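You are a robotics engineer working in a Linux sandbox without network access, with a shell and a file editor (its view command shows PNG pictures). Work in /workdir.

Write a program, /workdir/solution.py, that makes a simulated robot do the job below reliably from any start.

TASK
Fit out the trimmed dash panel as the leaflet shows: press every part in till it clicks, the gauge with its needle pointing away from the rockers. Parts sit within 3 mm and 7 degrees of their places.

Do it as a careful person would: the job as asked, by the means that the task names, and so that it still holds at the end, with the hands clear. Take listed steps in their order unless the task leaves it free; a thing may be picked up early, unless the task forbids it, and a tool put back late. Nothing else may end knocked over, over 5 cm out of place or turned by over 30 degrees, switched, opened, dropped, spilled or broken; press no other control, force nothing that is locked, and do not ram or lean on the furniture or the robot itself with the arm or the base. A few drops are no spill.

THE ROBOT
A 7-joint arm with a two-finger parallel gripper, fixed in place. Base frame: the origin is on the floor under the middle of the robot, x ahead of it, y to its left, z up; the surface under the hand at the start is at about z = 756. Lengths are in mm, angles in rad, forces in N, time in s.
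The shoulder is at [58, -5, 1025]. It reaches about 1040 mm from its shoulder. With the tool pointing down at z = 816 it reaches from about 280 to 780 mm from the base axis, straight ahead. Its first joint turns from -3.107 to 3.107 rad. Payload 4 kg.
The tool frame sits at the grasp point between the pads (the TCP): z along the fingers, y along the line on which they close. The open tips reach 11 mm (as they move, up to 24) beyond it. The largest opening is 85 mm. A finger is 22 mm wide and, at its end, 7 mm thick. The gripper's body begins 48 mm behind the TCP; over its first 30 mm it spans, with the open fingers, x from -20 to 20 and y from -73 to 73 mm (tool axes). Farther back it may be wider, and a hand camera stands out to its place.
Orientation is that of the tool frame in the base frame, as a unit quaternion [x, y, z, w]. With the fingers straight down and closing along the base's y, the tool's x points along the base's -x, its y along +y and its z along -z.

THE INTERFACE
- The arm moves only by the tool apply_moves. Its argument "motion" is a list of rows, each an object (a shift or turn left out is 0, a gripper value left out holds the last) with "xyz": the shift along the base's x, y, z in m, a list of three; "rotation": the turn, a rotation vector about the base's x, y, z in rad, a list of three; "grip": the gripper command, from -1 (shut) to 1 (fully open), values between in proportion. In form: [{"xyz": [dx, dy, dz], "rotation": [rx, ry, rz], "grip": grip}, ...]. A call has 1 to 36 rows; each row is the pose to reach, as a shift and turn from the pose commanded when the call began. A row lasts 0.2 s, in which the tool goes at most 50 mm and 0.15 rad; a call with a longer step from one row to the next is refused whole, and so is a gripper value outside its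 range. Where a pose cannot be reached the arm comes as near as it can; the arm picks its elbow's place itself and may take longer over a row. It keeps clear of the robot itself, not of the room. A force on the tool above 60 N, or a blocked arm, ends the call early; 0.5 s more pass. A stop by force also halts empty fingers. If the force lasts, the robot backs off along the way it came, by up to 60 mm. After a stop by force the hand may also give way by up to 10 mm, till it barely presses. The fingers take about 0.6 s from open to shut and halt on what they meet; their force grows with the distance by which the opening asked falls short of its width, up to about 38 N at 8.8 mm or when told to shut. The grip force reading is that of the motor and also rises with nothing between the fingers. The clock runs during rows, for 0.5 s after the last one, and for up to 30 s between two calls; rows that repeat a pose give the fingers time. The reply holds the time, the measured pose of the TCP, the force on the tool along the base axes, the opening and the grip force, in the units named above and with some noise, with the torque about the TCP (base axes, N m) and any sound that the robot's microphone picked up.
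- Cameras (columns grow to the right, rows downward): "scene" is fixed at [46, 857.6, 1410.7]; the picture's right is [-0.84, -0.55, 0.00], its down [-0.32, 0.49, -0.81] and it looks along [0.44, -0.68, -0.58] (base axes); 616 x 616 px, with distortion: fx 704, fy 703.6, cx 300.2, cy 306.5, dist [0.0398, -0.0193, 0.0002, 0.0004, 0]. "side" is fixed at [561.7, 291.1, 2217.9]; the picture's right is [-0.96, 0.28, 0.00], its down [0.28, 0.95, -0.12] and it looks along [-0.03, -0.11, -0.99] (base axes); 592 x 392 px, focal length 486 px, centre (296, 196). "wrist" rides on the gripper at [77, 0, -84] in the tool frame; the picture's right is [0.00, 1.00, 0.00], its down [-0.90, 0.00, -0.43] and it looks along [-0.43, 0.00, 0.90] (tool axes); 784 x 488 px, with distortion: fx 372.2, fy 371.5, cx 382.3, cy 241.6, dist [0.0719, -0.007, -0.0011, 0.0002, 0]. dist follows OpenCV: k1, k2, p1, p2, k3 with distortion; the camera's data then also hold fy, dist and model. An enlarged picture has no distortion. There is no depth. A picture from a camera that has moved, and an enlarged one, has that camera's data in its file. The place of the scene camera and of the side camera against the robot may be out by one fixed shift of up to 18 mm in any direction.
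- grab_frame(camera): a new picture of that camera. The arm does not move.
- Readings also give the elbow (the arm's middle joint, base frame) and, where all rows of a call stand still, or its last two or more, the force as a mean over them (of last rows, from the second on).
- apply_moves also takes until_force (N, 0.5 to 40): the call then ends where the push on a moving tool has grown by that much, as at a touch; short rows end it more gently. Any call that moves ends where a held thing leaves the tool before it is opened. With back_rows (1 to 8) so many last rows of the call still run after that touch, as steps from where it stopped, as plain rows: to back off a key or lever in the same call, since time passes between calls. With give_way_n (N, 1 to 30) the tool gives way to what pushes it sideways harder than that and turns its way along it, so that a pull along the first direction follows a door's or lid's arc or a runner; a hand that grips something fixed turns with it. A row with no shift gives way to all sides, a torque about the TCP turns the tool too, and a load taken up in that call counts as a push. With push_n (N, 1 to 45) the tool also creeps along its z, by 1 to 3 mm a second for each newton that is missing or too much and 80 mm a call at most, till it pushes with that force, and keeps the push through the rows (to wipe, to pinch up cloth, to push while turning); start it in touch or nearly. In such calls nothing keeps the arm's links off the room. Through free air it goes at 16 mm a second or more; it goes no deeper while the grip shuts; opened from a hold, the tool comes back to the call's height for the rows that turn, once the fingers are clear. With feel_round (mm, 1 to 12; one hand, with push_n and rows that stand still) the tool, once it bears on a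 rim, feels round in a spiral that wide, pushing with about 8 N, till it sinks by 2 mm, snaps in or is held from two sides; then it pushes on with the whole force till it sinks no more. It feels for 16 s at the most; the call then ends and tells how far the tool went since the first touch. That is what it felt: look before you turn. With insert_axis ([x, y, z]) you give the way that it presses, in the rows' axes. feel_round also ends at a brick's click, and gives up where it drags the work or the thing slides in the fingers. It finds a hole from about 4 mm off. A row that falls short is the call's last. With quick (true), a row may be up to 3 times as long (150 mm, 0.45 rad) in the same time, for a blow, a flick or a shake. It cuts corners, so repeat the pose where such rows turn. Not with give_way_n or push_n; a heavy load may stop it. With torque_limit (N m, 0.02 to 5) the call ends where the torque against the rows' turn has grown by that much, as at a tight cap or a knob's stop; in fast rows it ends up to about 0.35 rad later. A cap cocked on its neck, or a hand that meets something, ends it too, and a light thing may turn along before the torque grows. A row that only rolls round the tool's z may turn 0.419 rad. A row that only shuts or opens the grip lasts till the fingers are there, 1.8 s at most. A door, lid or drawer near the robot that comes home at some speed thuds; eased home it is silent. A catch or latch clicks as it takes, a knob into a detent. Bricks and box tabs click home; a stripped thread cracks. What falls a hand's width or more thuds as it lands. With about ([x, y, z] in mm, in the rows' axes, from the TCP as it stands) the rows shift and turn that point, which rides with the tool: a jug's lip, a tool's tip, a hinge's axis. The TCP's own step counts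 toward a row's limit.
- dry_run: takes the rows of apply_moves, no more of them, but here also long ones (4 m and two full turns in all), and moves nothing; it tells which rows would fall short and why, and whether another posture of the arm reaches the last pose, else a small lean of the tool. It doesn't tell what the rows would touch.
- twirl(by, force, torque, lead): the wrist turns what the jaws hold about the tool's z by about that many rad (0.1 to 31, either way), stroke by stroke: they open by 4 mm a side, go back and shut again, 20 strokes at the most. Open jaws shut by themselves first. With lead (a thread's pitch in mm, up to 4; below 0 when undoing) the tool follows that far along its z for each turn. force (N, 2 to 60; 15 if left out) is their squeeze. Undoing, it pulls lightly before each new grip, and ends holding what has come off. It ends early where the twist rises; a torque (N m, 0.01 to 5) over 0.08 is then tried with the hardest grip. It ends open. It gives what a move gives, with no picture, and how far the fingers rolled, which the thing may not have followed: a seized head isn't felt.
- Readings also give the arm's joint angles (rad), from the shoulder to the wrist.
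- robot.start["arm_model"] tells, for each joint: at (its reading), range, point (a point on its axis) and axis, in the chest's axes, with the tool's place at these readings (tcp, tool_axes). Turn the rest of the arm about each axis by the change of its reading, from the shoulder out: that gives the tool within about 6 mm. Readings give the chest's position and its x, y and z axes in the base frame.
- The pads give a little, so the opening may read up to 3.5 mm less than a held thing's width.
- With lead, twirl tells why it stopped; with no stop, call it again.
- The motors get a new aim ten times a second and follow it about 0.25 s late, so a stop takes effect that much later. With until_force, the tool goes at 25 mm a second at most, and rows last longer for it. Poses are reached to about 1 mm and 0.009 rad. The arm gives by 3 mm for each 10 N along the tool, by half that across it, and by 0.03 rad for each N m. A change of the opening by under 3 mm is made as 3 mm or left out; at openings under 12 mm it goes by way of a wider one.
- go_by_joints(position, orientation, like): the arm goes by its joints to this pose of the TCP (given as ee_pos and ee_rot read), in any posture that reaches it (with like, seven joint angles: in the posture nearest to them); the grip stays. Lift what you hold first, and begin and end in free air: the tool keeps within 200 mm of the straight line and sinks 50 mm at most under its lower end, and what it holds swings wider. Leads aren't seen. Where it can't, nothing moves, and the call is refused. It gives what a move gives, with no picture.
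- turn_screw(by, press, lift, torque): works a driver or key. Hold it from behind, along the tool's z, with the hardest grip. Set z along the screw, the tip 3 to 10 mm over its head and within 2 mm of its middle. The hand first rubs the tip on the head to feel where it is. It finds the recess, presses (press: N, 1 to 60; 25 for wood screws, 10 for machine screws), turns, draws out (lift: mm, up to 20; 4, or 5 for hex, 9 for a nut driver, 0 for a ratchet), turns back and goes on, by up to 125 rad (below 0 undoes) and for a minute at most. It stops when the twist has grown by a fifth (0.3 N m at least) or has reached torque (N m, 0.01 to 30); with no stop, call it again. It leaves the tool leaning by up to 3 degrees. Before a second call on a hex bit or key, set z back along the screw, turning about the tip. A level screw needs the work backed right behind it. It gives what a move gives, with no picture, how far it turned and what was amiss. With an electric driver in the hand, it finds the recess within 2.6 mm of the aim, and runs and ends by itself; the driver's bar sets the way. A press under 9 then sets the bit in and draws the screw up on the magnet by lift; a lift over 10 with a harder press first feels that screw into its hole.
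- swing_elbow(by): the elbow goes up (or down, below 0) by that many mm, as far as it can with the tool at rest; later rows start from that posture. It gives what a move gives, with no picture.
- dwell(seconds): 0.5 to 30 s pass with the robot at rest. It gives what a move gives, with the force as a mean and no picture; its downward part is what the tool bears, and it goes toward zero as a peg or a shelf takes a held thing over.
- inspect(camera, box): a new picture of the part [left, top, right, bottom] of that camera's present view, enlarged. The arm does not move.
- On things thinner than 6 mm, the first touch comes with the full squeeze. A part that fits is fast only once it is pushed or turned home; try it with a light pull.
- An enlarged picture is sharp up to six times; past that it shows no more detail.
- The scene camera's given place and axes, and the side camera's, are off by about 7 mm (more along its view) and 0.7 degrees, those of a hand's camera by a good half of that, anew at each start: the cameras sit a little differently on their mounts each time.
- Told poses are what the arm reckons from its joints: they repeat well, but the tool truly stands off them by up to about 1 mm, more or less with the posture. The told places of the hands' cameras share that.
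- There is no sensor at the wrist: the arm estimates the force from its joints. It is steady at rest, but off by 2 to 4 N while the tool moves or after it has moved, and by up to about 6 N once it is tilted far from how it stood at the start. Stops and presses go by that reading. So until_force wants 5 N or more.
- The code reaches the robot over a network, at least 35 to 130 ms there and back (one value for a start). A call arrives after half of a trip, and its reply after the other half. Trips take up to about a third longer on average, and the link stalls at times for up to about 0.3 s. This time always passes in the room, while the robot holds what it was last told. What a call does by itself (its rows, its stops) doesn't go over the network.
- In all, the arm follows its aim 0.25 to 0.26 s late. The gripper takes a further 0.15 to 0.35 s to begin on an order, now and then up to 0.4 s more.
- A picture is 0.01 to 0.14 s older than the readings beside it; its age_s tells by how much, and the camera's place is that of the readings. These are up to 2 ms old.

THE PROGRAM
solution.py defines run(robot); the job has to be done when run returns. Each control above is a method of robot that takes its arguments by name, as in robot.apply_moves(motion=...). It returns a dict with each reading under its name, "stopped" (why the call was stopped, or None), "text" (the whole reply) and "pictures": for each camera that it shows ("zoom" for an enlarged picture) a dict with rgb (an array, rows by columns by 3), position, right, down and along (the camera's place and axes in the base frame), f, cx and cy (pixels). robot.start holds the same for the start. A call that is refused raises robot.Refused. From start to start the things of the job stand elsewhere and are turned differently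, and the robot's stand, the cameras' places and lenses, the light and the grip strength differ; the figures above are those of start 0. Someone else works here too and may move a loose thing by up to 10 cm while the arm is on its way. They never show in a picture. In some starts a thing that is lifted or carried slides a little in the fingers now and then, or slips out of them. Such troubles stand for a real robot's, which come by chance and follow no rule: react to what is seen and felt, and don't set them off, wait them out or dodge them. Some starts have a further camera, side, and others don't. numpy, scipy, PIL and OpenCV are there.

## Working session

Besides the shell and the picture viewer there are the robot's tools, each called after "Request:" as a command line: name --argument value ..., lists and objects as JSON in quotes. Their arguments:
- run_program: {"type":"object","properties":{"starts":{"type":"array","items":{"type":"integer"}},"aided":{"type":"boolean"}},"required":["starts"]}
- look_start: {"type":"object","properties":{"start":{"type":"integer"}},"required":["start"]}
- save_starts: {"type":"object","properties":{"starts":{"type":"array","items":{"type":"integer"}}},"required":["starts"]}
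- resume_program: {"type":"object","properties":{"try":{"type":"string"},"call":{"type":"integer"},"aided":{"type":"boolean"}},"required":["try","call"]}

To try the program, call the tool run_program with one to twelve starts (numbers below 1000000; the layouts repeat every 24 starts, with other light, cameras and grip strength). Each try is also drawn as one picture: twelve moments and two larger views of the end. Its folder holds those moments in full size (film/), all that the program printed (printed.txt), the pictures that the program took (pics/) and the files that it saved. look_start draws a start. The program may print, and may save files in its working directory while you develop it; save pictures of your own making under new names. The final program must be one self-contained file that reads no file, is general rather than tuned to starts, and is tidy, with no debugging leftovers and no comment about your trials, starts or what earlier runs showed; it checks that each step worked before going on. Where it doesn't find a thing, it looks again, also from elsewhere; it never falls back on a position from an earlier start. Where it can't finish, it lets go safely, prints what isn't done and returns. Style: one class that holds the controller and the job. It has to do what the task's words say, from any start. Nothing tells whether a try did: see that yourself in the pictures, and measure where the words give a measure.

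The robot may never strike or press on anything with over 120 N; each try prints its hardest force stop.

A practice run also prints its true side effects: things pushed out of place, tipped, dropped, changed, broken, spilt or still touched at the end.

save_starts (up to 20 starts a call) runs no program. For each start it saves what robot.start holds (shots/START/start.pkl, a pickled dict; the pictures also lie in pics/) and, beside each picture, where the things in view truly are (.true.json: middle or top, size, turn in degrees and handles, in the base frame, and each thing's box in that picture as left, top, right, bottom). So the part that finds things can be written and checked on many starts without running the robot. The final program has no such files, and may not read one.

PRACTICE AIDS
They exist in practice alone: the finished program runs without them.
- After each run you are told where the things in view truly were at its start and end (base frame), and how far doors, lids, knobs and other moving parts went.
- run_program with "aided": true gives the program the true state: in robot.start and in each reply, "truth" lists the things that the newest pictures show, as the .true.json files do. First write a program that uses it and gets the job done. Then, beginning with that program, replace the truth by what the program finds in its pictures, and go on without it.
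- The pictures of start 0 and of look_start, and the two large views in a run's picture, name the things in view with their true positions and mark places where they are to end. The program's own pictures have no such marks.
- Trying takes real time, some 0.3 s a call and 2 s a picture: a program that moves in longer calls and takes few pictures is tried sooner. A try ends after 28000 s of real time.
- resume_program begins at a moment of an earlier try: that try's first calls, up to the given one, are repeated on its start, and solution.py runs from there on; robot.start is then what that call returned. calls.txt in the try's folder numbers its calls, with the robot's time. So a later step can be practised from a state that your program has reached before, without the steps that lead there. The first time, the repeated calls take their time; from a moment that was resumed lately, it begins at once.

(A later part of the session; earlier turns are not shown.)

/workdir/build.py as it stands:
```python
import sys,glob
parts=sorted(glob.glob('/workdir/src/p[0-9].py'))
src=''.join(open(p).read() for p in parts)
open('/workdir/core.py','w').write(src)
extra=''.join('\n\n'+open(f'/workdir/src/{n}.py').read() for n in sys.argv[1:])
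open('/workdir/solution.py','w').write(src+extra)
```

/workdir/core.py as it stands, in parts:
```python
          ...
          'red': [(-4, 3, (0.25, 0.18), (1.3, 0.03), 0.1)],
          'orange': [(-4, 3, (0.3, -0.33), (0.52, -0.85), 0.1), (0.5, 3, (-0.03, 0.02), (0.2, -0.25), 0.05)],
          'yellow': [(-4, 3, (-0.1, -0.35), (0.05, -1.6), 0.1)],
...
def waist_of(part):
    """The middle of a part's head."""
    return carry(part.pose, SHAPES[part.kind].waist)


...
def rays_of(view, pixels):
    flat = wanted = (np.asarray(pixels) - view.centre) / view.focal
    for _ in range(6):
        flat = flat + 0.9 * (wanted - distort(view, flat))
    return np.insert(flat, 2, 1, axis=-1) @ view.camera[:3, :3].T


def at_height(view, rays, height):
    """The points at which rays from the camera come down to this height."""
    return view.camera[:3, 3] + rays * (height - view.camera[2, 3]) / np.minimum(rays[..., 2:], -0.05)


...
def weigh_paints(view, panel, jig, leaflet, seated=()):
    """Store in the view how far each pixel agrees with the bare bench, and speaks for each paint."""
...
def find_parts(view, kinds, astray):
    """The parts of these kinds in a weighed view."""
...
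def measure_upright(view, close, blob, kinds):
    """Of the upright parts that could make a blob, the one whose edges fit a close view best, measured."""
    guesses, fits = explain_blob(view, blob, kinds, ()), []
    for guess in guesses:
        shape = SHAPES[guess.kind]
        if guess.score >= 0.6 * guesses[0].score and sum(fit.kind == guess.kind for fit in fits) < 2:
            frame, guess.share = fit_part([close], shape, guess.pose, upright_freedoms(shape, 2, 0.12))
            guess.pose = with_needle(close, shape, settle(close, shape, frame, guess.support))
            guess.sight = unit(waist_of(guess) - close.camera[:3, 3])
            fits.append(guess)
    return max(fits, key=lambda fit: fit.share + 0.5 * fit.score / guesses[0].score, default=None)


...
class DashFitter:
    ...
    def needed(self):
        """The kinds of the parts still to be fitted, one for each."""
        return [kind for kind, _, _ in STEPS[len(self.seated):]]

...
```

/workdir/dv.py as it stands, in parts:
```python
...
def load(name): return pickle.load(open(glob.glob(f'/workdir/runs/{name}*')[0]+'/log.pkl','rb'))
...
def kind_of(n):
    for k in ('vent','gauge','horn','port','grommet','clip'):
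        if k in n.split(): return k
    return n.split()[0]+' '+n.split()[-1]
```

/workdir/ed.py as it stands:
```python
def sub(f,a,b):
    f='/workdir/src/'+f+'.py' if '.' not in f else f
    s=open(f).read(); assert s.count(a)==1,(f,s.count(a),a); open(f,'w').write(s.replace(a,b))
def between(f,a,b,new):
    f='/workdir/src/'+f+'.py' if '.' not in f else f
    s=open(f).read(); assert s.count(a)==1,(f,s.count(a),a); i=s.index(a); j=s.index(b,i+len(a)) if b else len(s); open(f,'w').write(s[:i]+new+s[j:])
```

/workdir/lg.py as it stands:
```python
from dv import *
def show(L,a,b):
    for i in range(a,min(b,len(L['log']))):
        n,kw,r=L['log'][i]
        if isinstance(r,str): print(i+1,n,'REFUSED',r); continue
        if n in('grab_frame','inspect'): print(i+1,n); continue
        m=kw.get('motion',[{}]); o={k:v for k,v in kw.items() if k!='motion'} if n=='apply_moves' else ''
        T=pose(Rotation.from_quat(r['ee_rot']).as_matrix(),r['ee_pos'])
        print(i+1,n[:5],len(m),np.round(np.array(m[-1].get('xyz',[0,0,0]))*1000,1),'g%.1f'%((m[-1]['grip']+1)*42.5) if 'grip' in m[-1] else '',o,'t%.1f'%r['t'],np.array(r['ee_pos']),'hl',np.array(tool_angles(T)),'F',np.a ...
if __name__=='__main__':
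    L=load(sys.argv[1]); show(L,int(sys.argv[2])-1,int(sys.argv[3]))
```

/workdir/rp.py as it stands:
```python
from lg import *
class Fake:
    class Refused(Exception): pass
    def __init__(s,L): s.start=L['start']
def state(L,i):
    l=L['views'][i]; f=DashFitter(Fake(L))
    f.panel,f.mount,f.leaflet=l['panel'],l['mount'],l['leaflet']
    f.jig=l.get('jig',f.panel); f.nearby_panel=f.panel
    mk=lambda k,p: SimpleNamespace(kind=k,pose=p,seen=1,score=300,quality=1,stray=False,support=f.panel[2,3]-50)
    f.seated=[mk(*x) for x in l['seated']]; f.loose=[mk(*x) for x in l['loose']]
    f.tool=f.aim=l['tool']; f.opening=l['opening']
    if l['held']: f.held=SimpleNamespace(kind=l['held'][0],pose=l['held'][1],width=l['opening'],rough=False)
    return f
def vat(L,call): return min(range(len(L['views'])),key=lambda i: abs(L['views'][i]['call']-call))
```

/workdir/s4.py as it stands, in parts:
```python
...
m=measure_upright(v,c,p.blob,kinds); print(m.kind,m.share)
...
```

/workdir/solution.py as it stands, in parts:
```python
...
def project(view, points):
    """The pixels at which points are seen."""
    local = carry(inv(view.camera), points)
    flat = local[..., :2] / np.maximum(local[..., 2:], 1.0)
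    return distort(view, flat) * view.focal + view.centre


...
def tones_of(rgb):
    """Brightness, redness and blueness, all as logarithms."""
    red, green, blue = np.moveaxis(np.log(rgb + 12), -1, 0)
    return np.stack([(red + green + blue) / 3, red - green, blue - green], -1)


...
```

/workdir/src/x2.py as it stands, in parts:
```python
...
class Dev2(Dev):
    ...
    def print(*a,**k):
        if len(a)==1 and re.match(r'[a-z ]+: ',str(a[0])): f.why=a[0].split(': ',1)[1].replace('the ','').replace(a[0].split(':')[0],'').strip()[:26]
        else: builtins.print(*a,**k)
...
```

```bash
cd /workdir && cat > s5.py <<'EOF'
# first looks at upright parts in logged runs: kind and share by the present code
from rp import *
import glob
from multiprocessing import Pool
def one(run):
    L=load(run); out=[]; W=L['views']
    for i,v in enumerate(W):
        if v['tag'][:2]==['zoom_on','examine'] and v['truth']:
            f=state(L,i-1); need=sorted(set(f.needed()))
            if f.needed()[0] not in ('horn','port','red lens','yellow lens','red rocker','yellow rocker','gauge'): continue
            w,c=V(W[i-1]),V(v); weigh_paints(w,f.panel,f.jig,f.leaflet,f.seated)
            mid=at_height(c,rays_of(c,c.size/2),f.panel[2,3]-32)
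            ps=[p for p in find_parts(w,need,[]) if p.blob.any() and norm(waist_of(p)-mid)<30]
            T=min(v['truth']+(W[i-1]['truth'] or []),key=lambda t:norm(mid-t['centre']))
            if not ps: out.append((run,v['call'],kind_of(T['name']),None,0,0)); continue
            p=min(ps,key=lambda p:norm(waist_of(p)-mid)); m=measure_upright(w,c,p.blob,need)
            out.append((run,v['call'],kind_of(T['name']),m.kind,round(float(m.share),2),round(float(m.quality),2)))
    return out
runs=[r.split('/')[1] for r in sorted(glob.glob('runs/02[0-5]*/log.pkl'))]
with Pool(2) as p: R=sum(p.map(one,runs),[])
print(len(R),[r for r in R if r[2]!=r[3] or r[4]<.6])
for k in sorted({r[2] for r in R}): print(k,np.percentile([r[5] for r in R if r[2]==k],[0,10,50]).round(2),end='; ')
EOF
python - <<'EOF'
from ed import *
sub('p1',"'orange': [(-4, 3, (0.3, -0.33), (0.52, -0.85), 0.1),","'orange': [(-4, 3, (0.27, -0.25), (0.52, -0.85), 0.1),")
sub('p3',"guess.score >= 0.6 * guesses[0].score and","guess.score >= 0.3 * guesses[0].score and")
EOF
python build.py dev x2 && python s4.py | tail -5 && python s5.py
```

```text
port score 236 q 0.47 share 0.47
horn score 223 q 0.55 share 0.80
clip score 34 q 0.16 share 0.31
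horn 0.7951612881331505
[ 0.43002415  0.28797674 -0.22073126] [183. 108.  71.]
116 []
gauge [0.67 0.71 0.76]; horn [0.47 0.65 0.83]; port [0.69 0.71 0.83]; red lens [0.82 0.83 0.88]; red rocker [0.58 0.61 0.65]; yellow lens [0.43 0.52 0.62]; yellow rocker [0.42 0.42 0.55]; 
```

Request:
run_program --starts '[72009,9601,9602,9603,9604,9605,9606,9607,9608,9610,9611,9612]' --aided true

```text
start 72009: the program ran to its end; ended at 687 s after 436 calls; force stops 0; side effects: none; picture: runs/027_start72009/film.png
truly, at the start (base frame, mm): round air vent middle [792.0, 381.0, 754.0], turned 32.0 degrees; round air vent middle [605.0, 350.0, 754.0], turned -150.0 degrees; round gauge middle [380.0, -306.0, 755.0], turned 73.0 degrees; orange horn button middle [827.0, -253.0, 754.0], turned -102.0 degrees; white accessory port middle [650.0, -400.0, 753.0], turned 31.0 degrees; cable grommet middle [677.0, 511.0, 749.0], turned 41.0 degrees; cable grommet middle [387.0, 421.0, 749.0], turned 64.0 degrees; white push clip middle [512.0, 331.0, 751.0], turned -147.0 degrees; white push clip middle [485.0, 552.0, 751.0], turned 124.0 degrees; white push clip middle [585.0, 475.0, 751.0], turned 112.0 degrees; white push clip middle [395.0, 17.0, 751.0], turned 42.0 degrees; red pilot lens middle [693.0, -463.0, 753.0], turned -30.0 degrees; red rocker middle [368.0, -192.0, 755.0], turned 157.0 degrees; yellow pilot lens middle [523.0, -386.0, 753.0], turned 76.0 degrees; yellow rocker middle [718.0, -217.0, 755.0], turned 172.0 degrees; green pilot lens middle [701.0, -31.0, 753.0], turned 106.0 degrees
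truly, at the end (base frame, mm): round air vent middle [586.0, 148.0, 786.0], turned 52.0 degrees; round air vent middle [586.0, -48.0, 786.0], turned -151.0 degrees; round gauge middle [591.0, 50.0, 784.0], turned -89.0 degrees; orange horn button middle [528.0, 158.0, 789.0], turned -102.0 degrees; white accessory port middle [528.0, -58.0, 786.0], turned 38.0 degrees; cable grommet middle [483.0, -55.0, 789.0], turned 31.0 degrees; cable grommet middle [483.0, 155.0, 789.0], turned 59.0 degrees; white push clip middle [624.0, -93.0, 787.0], turned -148.0 degrees; white push clip middle [468.0, 193.0, 787.0], turned 134.0 degrees; white push clip middle [468.0, -93.0, 787.0], turned 111.0 degrees; white push clip middle [624.0, 193.0, 787.0], turned 44.0 degrees; red pilot lens middle [538.0, 107.0, 789.0], turned -30.0 degrees; red rocker middle [488.0, 107.0, 787.0], turned 90.0 degrees; yellow pilot lens middle [538.0, 69.0, 789.0], turned 105.0 degrees; yellow rocker middle [488.0, 69.0, 787.0], turned 90.0 degrees; green pilot lens middle [538.0, 31.0, 789.0], turned 136.0 degrees
> yellow lens #104 68s x0.77 R#109[is no longer where it was] S X#124:0.65{WRONG 2,15} snap@20
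> clip #373 53s x- S X#387:0.73 snap@19
> clip #402 62s x- S*3 X#419:0.79 snap@22
All parts have clicked in.
cpu 55.7 calls 436 t 687.0 feels 0 swings 0

start 9601: the program ran to its end; ended at 710 s after 455 calls; force stops 0; side effects: none; picture: runs/027_start9601/film.png
truly, at the start (base frame, mm): round air vent middle [233.0, 315.0, 754.0], turned -13.0 degrees; round air vent middle [366.0, 575.0, 754.0], turned 81.0 degrees; round gauge middle [622.0, 93.0, 755.0], turned 45.0 degrees; orange horn button middle [630.0, 178.0, 754.0], turned -95.0 degrees; white accessory port middle [789.0, -67.0, 753.0], turned 138.0 degrees; cable grommet middle [178.0, 534.0, 749.0], turned 89.0 degrees; cable grommet middle [511.0, 468.0, 749.0], turned -35.0 degrees; white push clip middle [295.0, 613.0, 751.0], turned -38.0 degrees; white push clip middle [235.0, 631.0, 751.0], turned 92.0 degrees; white push clip middle [307.0, 516.0, 751.0], turned -5.0 degrees; white push clip middle [320.0, 238.0, 751.0], turned 108.0 degrees; red pilot lens middle [829.0, 16.0, 753.0], turned 128.0 degrees; red rocker middle [752.0, 47.0, 755.0], turned -120.0 degrees; yellow pilot lens middle [779.0, -10.0, 753.0], turned 90.0 degrees; yellow rocker middle [673.0, -83.0, 755.0], turned 96.0 degrees; green pilot lens middle [836.0, 272.0, 753.0], turned -176.0 degrees
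truly, at the end (base frame, mm): round air vent middle [414.0, 412.0, 786.0], turned -12.0 degrees; round air vent middle [553.0, 274.0, 786.0], turned 82.0 degrees; round gauge middle [487.0, 347.0, 784.0], turned -45.0 degrees; orange horn button middle [366.0, 378.0, 789.0], turned -95.0 degrees; white accessory port middle [519.0, 226.0, 786.0], turned 150.0 degrees; cable grommet middle [485.0, 196.0, 789.0], turned 92.0 degrees; cable grommet middle [337.0, 344.0, 789.0], turned -31.0 degrees; white push clip middle [409.0, 471.0, 787.0], turned -37.0 degrees; white push clip middle [299.0, 361.0, 787.0], turned 99.0 degrees; white push clip middle [502.0, 159.0, 787.0], turned -6.0 degrees; white push clip middle [612.0, 269.0, 787.0], turned 105.0 degrees; red pilot lens middle [409.0, 349.0, 789.0], turned 129.0 degrees; red rocker middle [374.0, 314.0, 787.0], turned -45.0 degrees; yellow pilot lens middle [436.0, 323.0, 789.0], turned 91.0 degrees; yellow rocker middle [401.0, 287.0, 787.0], turned 135.0 degrees; green pilot lens middle [463.0, 296.0, 789.0], turned 176.0 degrees
> clip #320 64s x0.84 STOP#329[the held thing left the to] R#329[stopped in row 8: held thi] S X#344:0.70 snap@17
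> clip #359 44s X#369:0.79 snap@22
> clip #385 95s X#394:0.76!0.4 R#399D#400 S X#419:0.79!0.4 snap@23
All parts have clicked in.
cpu 59.4 calls 455 t 710.3 feels 2 swings 2

start 9602: the program ran to its end; ended at 622 s after 397 calls; force stops 0; side effects: none; picture: runs/027_start9602/film.png
truly, at the start (base frame, mm): round air vent middle [209.0, 609.0, 754.0], turned -72.0 degrees; round air vent middle [169.0, 718.0, 754.0], turned -146.0 degrees; round gauge middle [781.0, 214.0, 755.0], turned 125.0 degrees; orange horn button middle [629.0, 255.0, 754.0], turned 138.0 degrees; white accessory port middle [691.0, 174.0, 753.0], turned -47.0 degrees; cable grommet middle [-14.0, 647.0, 749.0], turned 173.0 degrees; cable grommet middle [145.0, 485.0, 749.0], turned 95.0 degrees; white push clip middle [212.0, 206.0, 751.0], turned -13.0 degrees; white push clip middle [147.0, 331.0, 751.0], turned -137.0 degrees; white push clip middle [193.0, 269.0, 751.0], turned 118.0 degrees; white push clip middle [43.0, 663.0, 751.0], turned -18.0 degrees; red pilot lens middle [571.0, 250.0, 753.0], turned 26.0 degrees; red rocker middle [548.0, 386.0, 755.0], turned 167.0 degrees; yellow pilot lens middle [548.0, 152.0, 753.0], turned -157.0 degrees; yellow rocker middle [599.0, 177.0, 755.0], turned 8.0 degrees; green pilot lens middle [617.0, 37.0, 753.0], turned 80.0 degrees
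truly, at the end (base frame, mm): round air vent middle [448.0, 309.0, 786.0], turned -71.0 degrees; round air vent middle [309.0, 447.0, 786.0], turned -147.0 degrees; round gauge middle [382.0, 382.0, 784.0], turned -47.0 degrees; orange horn button middle [261.0, 413.0, 789.0], turned 140.0 degrees; white accessory port middle [414.0, 261.0, 786.0], turned -52.0 degrees; cable grommet middle [231.0, 379.0, 789.0], turned 172.0 degrees; cable grommet middle [380.0, 231.0, 789.0], turned 97.0 degrees; white push clip middle [304.0, 506.0, 787.0], turned -11.0 degrees; white push clip middle [396.0, 194.0, 787.0], turned -135.0 degrees; white push clip middle [194.0, 396.0, 787.0], turned 137.0 degrees; white push clip middle [506.0, 304.0, 787.0], turned 3.0 degrees; red pilot lens middle [304.0, 384.0, 789.0], turned 24.0 degrees; red rocker middle [269.0, 349.0, 787.0], turned 135.0 degrees; yellow pilot lens middle [331.0, 358.0, 789.0], turned -165.0 degrees; yellow rocker middle [296.0, 322.0, 787.0], turned -45.0 degrees; green pilot lens middle [358.0, 331.0, 789.0], turned 78.0 degrees
All parts have clicked in.
cpu 37.0 calls 397 t 622.3 feels 2 swings 2

start 9603: the program ran to its end; ended at 605 s after 393 calls; force stops 0; side effects: none; picture: runs/027_start9603/film.png
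truly, at the start (base frame, mm): round air vent middle [247.0, 273.0, 754.0], turned -89.0 degrees; round air vent middle [266.0, 643.0, 754.0], turned 44.0 degrees; round gauge middle [870.0, 299.0, 755.0], turned -8.0 degrees; orange horn button middle [615.0, -82.0, 754.0], turned 56.0 degrees; white accessory port middle [665.0, 126.0, 753.0], turned -155.0 degrees; cable grommet middle [319.0, 568.0, 749.0], turned 88.0 degrees; cable grommet middle [61.0, 718.0, 749.0], turned 81.0 degrees; white push clip middle [42.0, 618.0, 751.0], turned -77.0 degrees; white push clip middle [230.0, 470.0, 751.0], turned -94.0 degrees; white push clip middle [135.0, 654.0, 751.0], turned 83.0 degrees; white push clip middle [123.0, 398.0, 751.0], turned 82.0 degrees; red pilot lens middle [405.0, 168.0, 753.0], turned -77.0 degrees; red rocker middle [806.0, 48.0, 755.0], turned 150.0 degrees; yellow pilot lens middle [489.0, 31.0, 753.0], turned -137.0 degrees; yellow rocker middle [765.0, 180.0, 755.0], turned 169.0 degrees; green pilot lens middle [577.0, 368.0, 753.0], turned 178.0 degrees
truly, at the end (base frame, mm): round air vent middle [518.0, 309.0, 786.0], turned -91.0 degrees; round air vent middle [380.0, 448.0, 786.0], turned 44.0 degrees; round gauge middle [453.0, 382.0, 784.0], turned -45.0 degrees; orange horn button middle [332.0, 415.0, 789.0], turned 57.0 degrees; white accessory port middle [484.0, 261.0, 786.0], turned -142.0 degrees; cable grommet middle [449.0, 231.0, 789.0], turned 91.0 degrees; cable grommet middle [302.0, 381.0, 789.0], turned 79.0 degrees; white push clip middle [465.0, 194.0, 787.0], turned -81.0 degrees; white push clip middle [265.0, 397.0, 787.0], turned -125.0 degrees; white push clip middle [576.0, 303.0, 787.0], turned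 84.0 degrees; white push clip middle [376.0, 507.0, 787.0], turned 84.0 degrees; red pilot lens middle [375.0, 385.0, 789.0], turned -76.0 degrees; red rocker middle [339.0, 350.0, 787.0], turned 135.0 degrees; yellow pilot lens middle [401.0, 358.0, 789.0], turned -136.0 degrees; yellow rocker middle [366.0, 323.0, 787.0], turned 134.0 degrees; green pilot lens middle [428.0, 331.0, 789.0], turned 159.0 degrees
All parts have clicked in.
cpu 33.5 calls 393 t 604.8 feels 3 swings 0

start 9604: the program ran to its end; ended at 604 s after 402 calls; force stops 0; side effects: none; picture: runs/027_start9604/film.png
truly, at the start (base frame, mm): round air vent middle [453.0, 559.0, 754.0], turned 153.0 degrees; round air vent middle [658.0, 428.0, 754.0], turned -86.0 degrees; round gauge middle [627.0, -265.0, 755.0], turned 174.0 degrees; orange horn button middle [393.0, -57.0, 754.0], turned -134.0 degrees; white accessory port middle [727.0, -397.0, 753.0], turned 44.0 degrees; cable grommet middle [708.0, 117.0, 749.0], turned 148.0 degrees; cable grommet middle [480.0, 375.0, 749.0], turned 100.0 degrees; white push clip middle [360.0, 442.0, 751.0], turned 52.0 degrees; white push clip middle [599.0, 425.0, 751.0], turned 78.0 degrees; white push clip middle [551.0, 449.0, 751.0], turned -148.0 degrees; white push clip middle [396.0, 55.0, 751.0], turned 158.0 degrees; red pilot lens middle [544.0, -269.0, 753.0], turned -168.0 degrees; red rocker middle [757.0, -210.0, 755.0], turned 110.0 degrees; yellow pilot lens middle [344.0, -258.0, 753.0], turned 169.0 degrees; yellow rocker middle [488.0, -130.0, 755.0], turned 178.0 degrees; green pilot lens middle [586.0, -114.0, 753.0], turned 71.0 degrees
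truly, at the end (base frame, mm): round air vent middle [586.0, 3.0, 786.0], turned 152.0 degrees; round air vent middle [586.0, 199.0, 786.0], turned -87.0 degrees; round gauge middle [591.0, 101.0, 784.0], turned -89.0 degrees; orange horn button middle [528.0, 209.0, 789.0], turned -131.0 degrees; white accessory port middle [528.0, -7.0, 786.0], turned 38.0 degrees; cable grommet middle [483.0, 206.0, 789.0], turned 150.0 degrees; cable grommet middle [483.0, -4.0, 789.0], turned 105.0 degrees; white push clip middle [468.0, -42.0, 787.0], turned 51.0 degrees; white push clip middle [624.0, 244.0, 787.0], turned 79.0 degrees; white push clip middle [468.0, 244.0, 787.0], turned -128.0 degrees; white push clip middle [624.0, -42.0, 787.0], turned 161.0 degrees; red pilot lens middle [538.0, 158.0, 789.0], turned -169.0 degrees; red rocker middle [488.0, 158.0, 787.0], turned 90.0 degrees; yellow pilot lens middle [538.0, 120.0, 789.0], turned 168.0 degrees; yellow rocker middle [488.0, 120.0, 787.0], turned -90.0 degrees; green pilot lens middle [538.0, 82.0, 789.0], turned 60.0 degrees
All parts have clicked in.
cpu 36.9 calls 402 t 604.1 feels 1 swings 0

start 9605: the program ran to its end; ended at 595 s after 394 calls; force stops 0; side effects: none; picture: runs/027_start9605/film.png
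truly, at the start (base frame, mm): round air vent middle [627.0, -18.0, 754.0], turned -15.0 degrees; round air vent middle [702.0, -69.0, 754.0], turned 39.0 degrees; round gauge middle [163.0, -197.0, 755.0], turned 2.0 degrees; orange horn button middle [360.0, -460.0, 754.0], turned 143.0 degrees; white accessory port middle [101.0, -740.0, 753.0], turned 30.0 degrees; cable grommet middle [681.0, -308.0, 749.0], turned -115.0 degrees; cable grommet middle [413.0, -115.0, 749.0], turned -161.0 degrees; white push clip middle [501.0, -148.0, 751.0], turned -3.0 degrees; white push clip middle [433.0, 72.0, 751.0], turned 39.0 degrees; white push clip middle [455.0, -389.0, 751.0], turned 175.0 degrees; white push clip middle [526.0, -53.0, 751.0], turned -108.0 degrees; red pilot lens middle [-75.0, -454.0, 753.0], turned 51.0 degrees; red rocker middle [8.0, -664.0, 755.0], turned 173.0 degrees; yellow pilot lens middle [226.0, -496.0, 753.0], turned -79.0 degrees; yellow rocker middle [273.0, -120.0, 755.0], turned 176.0 degrees; green pilot lens middle [196.0, -525.0, 753.0], turned 10.0 degrees
truly, at the end (base frame, mm): round air vent middle [274.0, -412.0, 786.0], turned -16.0 degrees; round air vent middle [413.0, -274.0, 786.0], turned 39.0 degrees; round gauge middle [347.0, -346.0, 784.0], turned -134.0 degrees; orange horn button middle [379.0, -226.0, 789.0], turned 143.0 degrees; white accessory port middle [226.0, -378.0, 786.0], turned 35.0 degrees; cable grommet middle [345.0, -196.0, 789.0], turned -115.0 degrees; cable grommet middle [196.0, -344.0, 789.0], turned -172.0 degrees; white push clip middle [268.0, -470.0, 787.0], turned -10.0 degrees; white push clip middle [159.0, -360.0, 787.0], turned 41.0 degrees; white push clip middle [472.0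, -269.0, 787.0], turned 177.0 degrees; white push clip middle [362.0, -158.0, 787.0], turned -86.0 degrees; red pilot lens middle [350.0, -269.0, 789.0], turned 52.0 degrees; red rocker middle [315.0, -233.0, 787.0], turned -136.0 degrees; yellow pilot lens middle [323.0, -295.0, 789.0], turned -51.0 degrees; yellow rocker middle [288.0, -260.0, 787.0], turned -135.0 degrees; green pilot lens middle [296.0, -322.0, 789.0], turned 11.0 degrees
All parts have clicked in.
cpu 32.1 calls 394 t 595.0 feels 1 swings 0

start 9606: the program ran to its end; ended at 649 s after 414 calls; force stops 0; side effects: none; picture: runs/027_start9606/film.png
truly, at the start (base frame, mm): round air vent middle [309.0, 669.0, 754.0], turned -65.0 degrees; round air vent middle [338.0, 569.0, 754.0], turned 24.0 degrees; round gauge middle [724.0, -5.0, 755.0], turned 46.0 degrees; orange horn button middle [734.0, 139.0, 754.0], turned 20.0 degrees; white accessory port middle [556.0, 49.0, 753.0], turned -42.0 degrees; cable grommet middle [157.0, 632.0, 749.0], turned 19.0 degrees; cable grommet middle [164.0, 289.0, 749.0], turned -110.0 degrees; white push clip middle [201.0, 362.0, 751.0], turned -142.0 degrees; white push clip middle [93.0, 485.0, 751.0], turned -111.0 degrees; white push clip middle [178.0, 546.0, 751.0], turned -9.0 degrees; white push clip middle [53.0, 390.0, 751.0], turned 136.0 degrees; red pilot lens middle [285.0, 148.0, 753.0], turned -35.0 degrees; red rocker middle [568.0, -112.0, 755.0], turned -93.0 degrees; yellow pilot lens middle [757.0, 88.0, 753.0], turned 61.0 degrees; yellow rocker middle [668.0, 218.0, 755.0], turned -36.0 degrees; green pilot lens middle [186.0, 239.0, 753.0], turned 83.0 degrees
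truly, at the end (base frame, mm): round air vent middle [380.0, 377.0, 786.0], turned -65.0 degrees; round air vent middle [519.0, 238.0, 786.0], turned 25.0 degrees; round gauge middle [453.0, 311.0, 784.0], turned -43.0 degrees; orange horn button middle [332.0, 343.0, 789.0], turned 19.0 degrees; white accessory port middle [485.0, 190.0, 786.0], turned -45.0 degrees; cable grommet middle [302.0, 309.0, 789.0], turned 16.0 degrees; cable grommet middle [451.0, 160.0, 789.0], turned -112.0 degrees; white push clip middle [467.0, 123.0, 787.0], turned -140.0 degrees; white push clip middle [265.0, 325.0, 787.0], turned -70.0 degrees; white push clip middle [577.0, 233.0, 787.0], turned -27.0 degrees; white push clip middle [375.0, 435.0, 787.0], turned 133.0 degrees; red pilot lens middle [375.0, 314.0, 789.0], turned -35.0 degrees; red rocker middle [340.0, 278.0, 787.0], turned -45.0 degrees; yellow pilot lens middle [402.0, 287.0, 789.0], turned 60.0 degrees; yellow rocker middle [367.0, 251.0, 787.0], turned -45.0 degrees; green pilot lens middle [429.0, 260.0, 789.0], turned 74.0 degrees
> clip #355 55s x- S X#369:0.61 snap@23
> clip #386 49s X#396:0.61 snap@21
All parts have clicked in.
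cpu 46.7 calls 414 t 648.7 feels 4 swings 0

start 9607: the program ran to its end; ended at 616 s after 400 calls; force stops 0; side effects: none; picture: runs/027_start9607/film.png
truly, at the start (base frame, mm): round air vent middle [66.0, 450.0, 754.0], turned -124.0 degrees; round air vent middle [207.0, 651.0, 754.0], turned -144.0 degrees; round gauge middle [691.0, 145.0, 755.0], turned -178.0 degrees; orange horn button middle [472.0, 89.0, 754.0], turned 37.0 degrees; white accessory port middle [754.0, 52.0, 753.0], turned 29.0 degrees; cable grommet middle [122.0, 563.0, 749.0], turned 134.0 degrees; cable grommet middle [262.0, 522.0, 749.0], turned 40.0 degrees; white push clip middle [31.0, 624.0, 751.0], turned 0.0 degrees; white push clip middle [286.0, 645.0, 751.0], turned 64.0 degrees; white push clip middle [337.0, 187.0, 751.0], turned -126.0 degrees; white push clip middle [248.0, 272.0, 751.0], turned -45.0 degrees; red pilot lens middle [667.0, -71.0, 753.0], turned -13.0 degrees; red rocker middle [557.0, 422.0, 755.0], turned 75.0 degrees; yellow pilot lens middle [409.0, 181.0, 753.0], turned 106.0 degrees; yellow rocker middle [198.0, 333.0, 755.0], turned -92.0 degrees; green pilot lens middle [610.0, 178.0, 753.0], turned -47.0 degrees
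truly, at the end (base frame, mm): round air vent middle [519.0, 309.0, 786.0], turned -125.0 degrees; round air vent middle [380.0, 448.0, 786.0], turned -139.0 degrees; round gauge middle [453.0, 382.0, 784.0], turned -44.0 degrees; orange horn button middle [332.0, 414.0, 789.0], turned 39.0 degrees; white accessory port middle [485.0, 261.0, 786.0], turned 28.0 degrees; cable grommet middle [451.0, 232.0, 789.0], turned 134.0 degrees; cable grommet middle [302.0, 380.0, 789.0], turned 43.0 degrees; white push clip middle [467.0, 194.0, 787.0], turned -1.0 degrees; white push clip middle [375.0, 507.0, 787.0], turned 66.0 degrees; white push clip middle [578.0, 305.0, 787.0], turned -124.0 degrees; white push clip middle [265.0, 396.0, 787.0], turned -64.0 degrees; red pilot lens middle [375.0, 385.0, 789.0], turned -13.0 degrees; red rocker middle [340.0, 350.0, 787.0], turned 135.0 degrees; yellow pilot lens middle [402.0, 358.0, 789.0], turned 135.0 degrees; yellow rocker middle [367.0, 323.0, 787.0], turned -45.0 degrees; green pilot lens middle [429.0, 331.0, 789.0], turned -48.0 degrees
All parts have clicked in.
cpu 32.7 calls 400 t 616.3 feels 2 swings 1

start 9608: the program ran to its end; ended at 973 s after 548 calls; force stops 0; side effects: none; picture: runs/027_start9608/film.png
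truly, at the start (base frame, mm): round air vent middle [382.0, 708.0, 754.0], turned -166.0 degrees; round air vent middle [177.0, 590.0, 754.0], turned 134.0 degrees; round gauge middle [663.0, 95.0, 755.0], turned -168.0 degrees; orange horn button middle [692.0, 304.0, 754.0], turned -106.0 degrees; white accessory port middle [526.0, -24.0, 753.0], turned 25.0 degrees; cable grommet middle [286.0, 470.0, 749.0], turned -146.0 degrees; cable grommet middle [351.0, 636.0, 749.0], turned 54.0 degrees; white push clip middle [312.0, 518.0, 751.0], turned 134.0 degrees; white push clip middle [332.0, 588.0, 751.0], turned -46.0 degrees; white push clip middle [393.0, 558.0, 751.0], turned -178.0 degrees; white push clip middle [44.0, 557.0, 751.0], turned 126.0 degrees; red pilot lens middle [687.0, 220.0, 753.0], turned -45.0 degrees; red rocker middle [451.0, 97.0, 755.0], turned -21.0 degrees; yellow pilot lens middle [834.0, 299.0, 753.0], turned 150.0 degrees; yellow rocker middle [590.0, 401.0, 755.0], turned 88.0 degrees; green pilot lens middle [687.0, 16.0, 753.0], turned -51.0 degrees
truly, at the end (base frame, mm): round air vent middle [554.0, 275.0, 786.0], turned -162.0 degrees; round air vent middle [415.0, 413.0, 786.0], turned 134.0 degrees; round gauge middle [488.0, 347.0, 784.0], turned -45.0 degrees; orange horn button middle [367.0, 379.0, 789.0], turned -107.0 degrees; white accessory port middle [520.0, 227.0, 786.0], turned 30.0 degrees; cable grommet middle [337.0, 345.0, 789.0], turned -145.0 degrees; cable grommet middle [486.0, 197.0, 789.0], turned 54.0 degrees; white push clip middle [300.0, 362.0, 787.0], turned 93.0 degrees; white push clip middle [612.0, 270.0, 787.0], turned -59.0 degrees; white push clip middle [410.0, 472.0, 787.0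], turned -178.0 degrees; white push clip middle [502.0, 159.0, 787.0], turned 127.0 degrees; red pilot lens middle [410.0, 350.0, 789.0], turned -44.0 degrees; red rocker middle [375.0, 315.0, 787.0], turned -44.0 degrees; yellow pilot lens middle [437.0, 323.0, 789.0], turned 141.0 degrees; yellow rocker middle [402.0, 288.0, 787.0], turned 135.0 degrees; green pilot lens middle [464.0, 297.0, 789.0], turned -50.0 degrees
> vent #23 89s x0.95 R#28[is no longer where it was] S X#43:0.90 snap@25
> horn #259 275s S*3 X#276:0.84grommet X#286:0.83grommet S*3 X#303:0.33!-0.8^{WRONG 278,141} X#313:0.32!-0.7^{WRONG 278,135} X#323:0.80grommet X#333:0.80grommet X#343:0.29!-0.9^{WRONG 260,152} X#353:0.27!0.9^{WRONG 302,22} X#363:0.73 snap@22
> grommet #400 71s S*3 X#417:0.84 snap@22
> grommet #434 70s S*3 X#451:0.84 snap@30
All parts have clicked in.
cpu 120.8 calls 548 t 973.4 feels 1 swings 1

start 9610: the program ran to its end; ended at 660 s after 430 calls; force stops 0; side effects: none; picture: runs/027_start9610/film.png
truly, at the start (base frame, mm): round air vent middle [215.0, 631.0, 754.0], turned -54.0 degrees; round air vent middle [465.0, 557.0, 754.0], turned -156.0 degrees; round gauge middle [892.0, 178.0, 755.0], turned -32.0 degrees; orange horn button middle [692.0, 206.0, 754.0], turned 168.0 degrees; white accessory port middle [693.0, -117.0, 753.0], turned 129.0 degrees; cable grommet middle [136.0, 330.0, 749.0], turned -18.0 degrees; cable grommet middle [303.0, 410.0, 749.0], turned 123.0 degrees; white push clip middle [136.0, 441.0, 751.0], turned 104.0 degrees; white push clip middle [418.0, 495.0, 751.0], turned 89.0 degrees; white push clip middle [276.0, 184.0, 751.0], turned 153.0 degrees; white push clip middle [66.0, 379.0, 751.0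], turned 0.0 degrees; red pilot lens middle [467.0, 17.0, 753.0], turned -160.0 degrees; red rocker middle [646.0, -196.0, 755.0], turned 147.0 degrees; yellow pilot lens middle [872.0, -23.0, 753.0], turned -163.0 degrees; yellow rocker middle [793.0, 107.0, 755.0], turned -137.0 degrees; green pilot lens middle [351.0, 116.0, 753.0], turned -69.0 degrees
truly, at the end (base frame, mm): round air vent middle [555.0, 203.0, 786.0], turned -53.0 degrees; round air vent middle [416.0, 342.0, 786.0], turned -154.0 degrees; round gauge middle [489.0, 276.0, 784.0], turned -45.0 degrees; orange horn button middle [368.0, 308.0, 789.0], turned 168.0 degrees; white accessory port middle [521.0, 155.0, 786.0], turned 148.0 degrees; cable grommet middle [487.0, 125.0, 789.0], turned -18.0 degrees; cable grommet middle [338.0, 274.0, 789.0], turned 123.0 degrees; white push clip middle [503.0, 88.0, 787.0], turned 57.0 degrees; white push clip middle [411.0, 400.0, 787.0], turned 88.0 degrees; white push clip middle [613.0, 198.0, 787.0], turned 152.0 degrees; white push clip middle [301.0, 290.0, 787.0], turned -56.0 degrees; red pilot lens middle [411.0, 279.0, 789.0], turned -160.0 degrees; red rocker middle [376.0, 243.0, 787.0], turned 135.0 degrees; yellow pilot lens middle [438.0, 252.0, 789.0], turned -169.0 degrees; yellow rocker middle [403.0, 216.0, 787.0], turned 135.0 degrees; green pilot lens middle [465.0, 225.0, 789.0], turned -79.0 degrees
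> gauge #63 112s x0.77 R#71D#72 S X#93:0.67 H0.76/-3 H0.75/-0 snap@25
All parts have clicked in.
cpu 48.3 calls 430 t 660.2 feels 1 swings 1

start 9611: the program ran to its end; ended at 611 s after 410 calls; force stops 0; side effects: none; picture: runs/027_start9611/film.png
truly, at the start (base frame, mm): round air vent middle [230.0, 554.0, 754.0], turned -74.0 degrees; round air vent middle [288.0, 436.0, 754.0], turned 25.0 degrees; round gauge middle [744.0, 113.0, 755.0], turned 21.0 degrees; orange horn button middle [868.0, 108.0, 754.0], turned -48.0 degrees; white accessory port middle [701.0, -90.0, 753.0], turned -169.0 degrees; cable grommet middle [367.0, 575.0, 749.0], turned -26.0 degrees; cable grommet middle [162.0, 502.0, 749.0], turned -125.0 degrees; white push clip middle [335.0, 85.0, 751.0], turned 19.0 degrees; white push clip middle [211.0, 266.0, 751.0], turned 17.0 degrees; white push clip middle [231.0, 392.0, 751.0], turned 137.0 degrees; white push clip middle [232.0, 232.0, 751.0], turned -104.0 degrees; red pilot lens middle [489.0, 37.0, 753.0], turned 173.0 degrees; red rocker middle [337.0, 151.0, 755.0], turned 129.0 degrees; yellow pilot lens middle [631.0, 153.0, 753.0], turned 123.0 degrees; yellow rocker middle [570.0, -119.0, 755.0], turned 134.0 degrees; green pilot lens middle [300.0, 191.0, 753.0], turned 33.0 degrees
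truly, at the end (base frame, mm): round air vent middle [415.0, 341.0, 786.0], turned -73.0 degrees; round air vent middle [554.0, 202.0, 786.0], turned 26.0 degrees; round gauge middle [488.0, 275.0, 784.0], turned -43.0 degrees; orange horn button middle [367.0, 307.0, 789.0], turned -48.0 degrees; white accessory port middle [520.0, 154.0, 786.0], turned -144.0 degrees; cable grommet middle [337.0, 273.0, 789.0], turned -22.0 degrees; cable grommet middle [486.0, 124.0, 789.0], turned -122.0 degrees; white push clip middle [502.0, 87.0, 787.0], turned -17.0 degrees; white push clip middle [612.0, 197.0, 787.0], turned 18.0 degrees; white push clip middle [410.0, 399.0, 787.0], turned 137.0 degrees; white push clip middle [300.0, 289.0, 787.0], turned -122.0 degrees; red pilot lens middle [410.0, 278.0, 789.0], turned 175.0 degrees; red rocker middle [375.0, 242.0, 787.0], turned 135.0 degrees; yellow pilot lens middle [437.0, 251.0, 789.0], turned 153.0 degrees; yellow rocker middle [402.0, 215.0, 787.0], turned 135.0 degrees; green pilot lens middle [464.0, 224.0, 789.0], turned 13.0 degrees
> blue rocker #218 71s x0.76? R#223[is no longer where it was] S X#239:0.74? snap@20
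All parts have clicked in.
cpu 52.9 calls 410 t 610.9 feels 2 swings 1

start 9612: the program ran to its end; ended at 666 s after 425 calls; force stops 0; side effects: none; picture: runs/027_start9612/film.png
truly, at the start (base frame, mm): round air vent middle [414.0, 614.0, 754.0], turned -112.0 degrees; round air vent middle [357.0, 802.0, 754.0], turned -50.0 degrees; round gauge middle [808.0, 12.0, 755.0], turned 11.0 degrees; orange horn button middle [464.0, 129.0, 754.0], turned 116.0 degrees; white accessory port middle [749.0, 174.0, 753.0], turned -156.0 degrees; cable grommet middle [157.0, 437.0, 749.0], turned 65.0 degrees; cable grommet middle [130.0, 690.0, 749.0], turned -50.0 degrees; white push clip middle [268.0, 546.0, 751.0], turned 159.0 degrees; white push clip middle [199.0, 612.0, 751.0], turned 61.0 degrees; white push clip middle [305.0, 253.0, 751.0], turned -38.0 degrees; white push clip middle [68.0, 566.0, 751.0], turned 72.0 degrees; red pilot lens middle [703.0, 268.0, 753.0], turned 147.0 degrees; red rocker middle [634.0, 179.0, 755.0], turned -5.0 degrees; yellow pilot lens middle [575.0, 13.0, 753.0], turned -19.0 degrees; yellow rocker middle [388.0, 239.0, 755.0], turned 97.0 degrees; green pilot lens middle [670.0, 215.0, 753.0], turned -109.0 degrees
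truly, at the end (base frame, mm): round air vent middle [590.0, 309.0, 786.0], turned -105.0 degrees; round air vent middle [451.0, 448.0, 786.0], turned -40.0 degrees; round gauge middle [524.0, 382.0, 784.0], turned -45.0 degrees; orange horn button middle [403.0, 414.0, 789.0], turned 117.0 degrees; white accessory port middle [556.0, 261.0, 786.0], turned -154.0 degrees; cable grommet middle [522.0, 232.0, 789.0], turned 62.0 degrees; cable grommet middle [373.0, 380.0, 789.0], turned -51.0 degrees; white push clip middle [648.0, 304.0, 787.0], turned 136.0 degrees; white push clip middle [446.0, 507.0, 787.0], turned 64.0 degrees; white push clip middle [538.0, 194.0, 787.0], turned -18.0 degrees; white push clip middle [336.0, 396.0, 787.0], turned 91.0 degrees; red pilot lens middle [446.0, 385.0, 789.0], turned 148.0 degrees; red rocker middle [411.0, 350.0, 787.0], turned -45.0 degrees; yellow pilot lens middle [473.0, 358.0, 789.0], turned -20.0 degrees; yellow rocker middle [438.0, 323.0, 787.0], turned 135.0 degrees; green pilot lens middle [500.0, 331.0, 789.0], turned -123.0 degrees
> vent #44 70s x0.96 R#49[is no longer where it was] S X#63:0.91 snap@21
All parts have clicked in.
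cpu 55.7 calls 425 t 665.8 feels 3 swings 1
```

```bash
cd /workdir && tail -3 solution.py | cut -c1-100 && cat r9.py && cat > s6.py <<'EOF'
from rp import *
L=load('027_start9608'); W=L['views']
H=np.array([692,304,754.])
prev=None
for i,v in enumerate(W):
    near=[k for k,p in v['loose'] if norm(p[:2,3]-H[:2])<30]
    gr=[np.round(p[:2,3]).tolist() for k,p in v['loose'] if k=='grommet']
    cur=(near,len(gr))
    if cur!=prev: print(i,v['call'],v['tag'][:3],near,gr)
    prev=cur
for v in W:
    if 'calibrate' in v['tag'] and 'view_bench' in v['tag']:
        f=state(L,12); w=V(v); w.camera=v['tool']@L['mount']; weigh_paints(w,f.panel,f.jig,f.leaflet)
        px=project(w,H+(0,0,14)); 
        if (px>0).all() and (px<w.size).all():
            t=tones_of(w.rgb); t=t-np.median(t[w.cover==0],0); x,y=px.astype(int)
            print(v['call'],px.round(),w.rgb[y,x],t[y,x].round(2),'cover',w.cover[y,x],'ev',w.evidence['orange'][y,x].round(2),'bare',w.bare[y,x].round(2),[(p.kind,round(float(p.score)),round(float(p.seen),2)) for p in find_parts(w,sorted(set(f.needed())),[]) if norm(waist_of(p)-H)<40])
EOF
python s6.py
```

```text
    except Exception: traceback.print_exc(file=__import__('sys').stdout)
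    print('cpu',round(time.process_time()-t,1),'calls',len(r.log),'t',f.reply['t'],'feels',sum('feel
    pickle.dump(dict(views=f.views,log=r.log,start=robot.start,mount=f.mount,panel=f.panel),open('lo
from rp import *
ims=[]
for a in sys.argv[1:]:
    run,cs=a.split(':'); L=load(run)
    for c in cs.split(','):
        i=vat(L,int(c)); l=L['views'][i]; v=V(l); im=(255*(bgr(v)/255.)**0.7).astype(np.uint8)
        nx=L['views'][min(i+1,len(L['views'])-1)]
        for kind,F in nx['loose']:
            if carry(inv(v.camera),F[:3,3])[2]>30:
                dpart(im,v,kind,F); cv2.putText(im,kind,tuple(project(v,F[:3,3]).clip(-999,2000).astype(int).tolist()),0,.7,(255,255,0),2)
        cv2.putText(im,'%s %d %s'%(run[-2:],l['call'],l['tag'][1]),(3,22),0,.8,(0,255,255),2); ims.append(cv2.resize(im,None,fx=.66,fy=.66,interpolation=cv2.INTER_AREA))
cv2.imwrite('tmp/a.png',mont(ims,3))
0 3 ['look_at', 'circle_panel', 'calibrate'] [] []
9 25 ['look_at', 'examine', 'examine'] [] [[351.0, 636.0], [286.0, 470.0]]
107 339 ['look_at', 'examine_stray', 'examine_stray'] ['horn'] [[351.0, 636.0], [286.0, 470.0]]
124 370 ['zoom_on', 'measure_hold', 'measure_hold'] [] [[351.0, 636.0], [286.0, 470.0]]
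139 424 ['zoom_on', 'measure_hold', 'measure_hold'] [] [[349.0, 624.0]]
150 458 ['zoom_on', 'measure_hold', 'measure_hold'] [] []
17 [217. 196.] [254. 229. 159.] [ 0.29 -0.03 -0.17] cover 0 ev -0.3 bare 0.01 []
19 [585.   6.] [255. 203. 122.] [ 0.24  0.09 -0.3 ] cover 0 ev -0.12 bare 0.0 []
```

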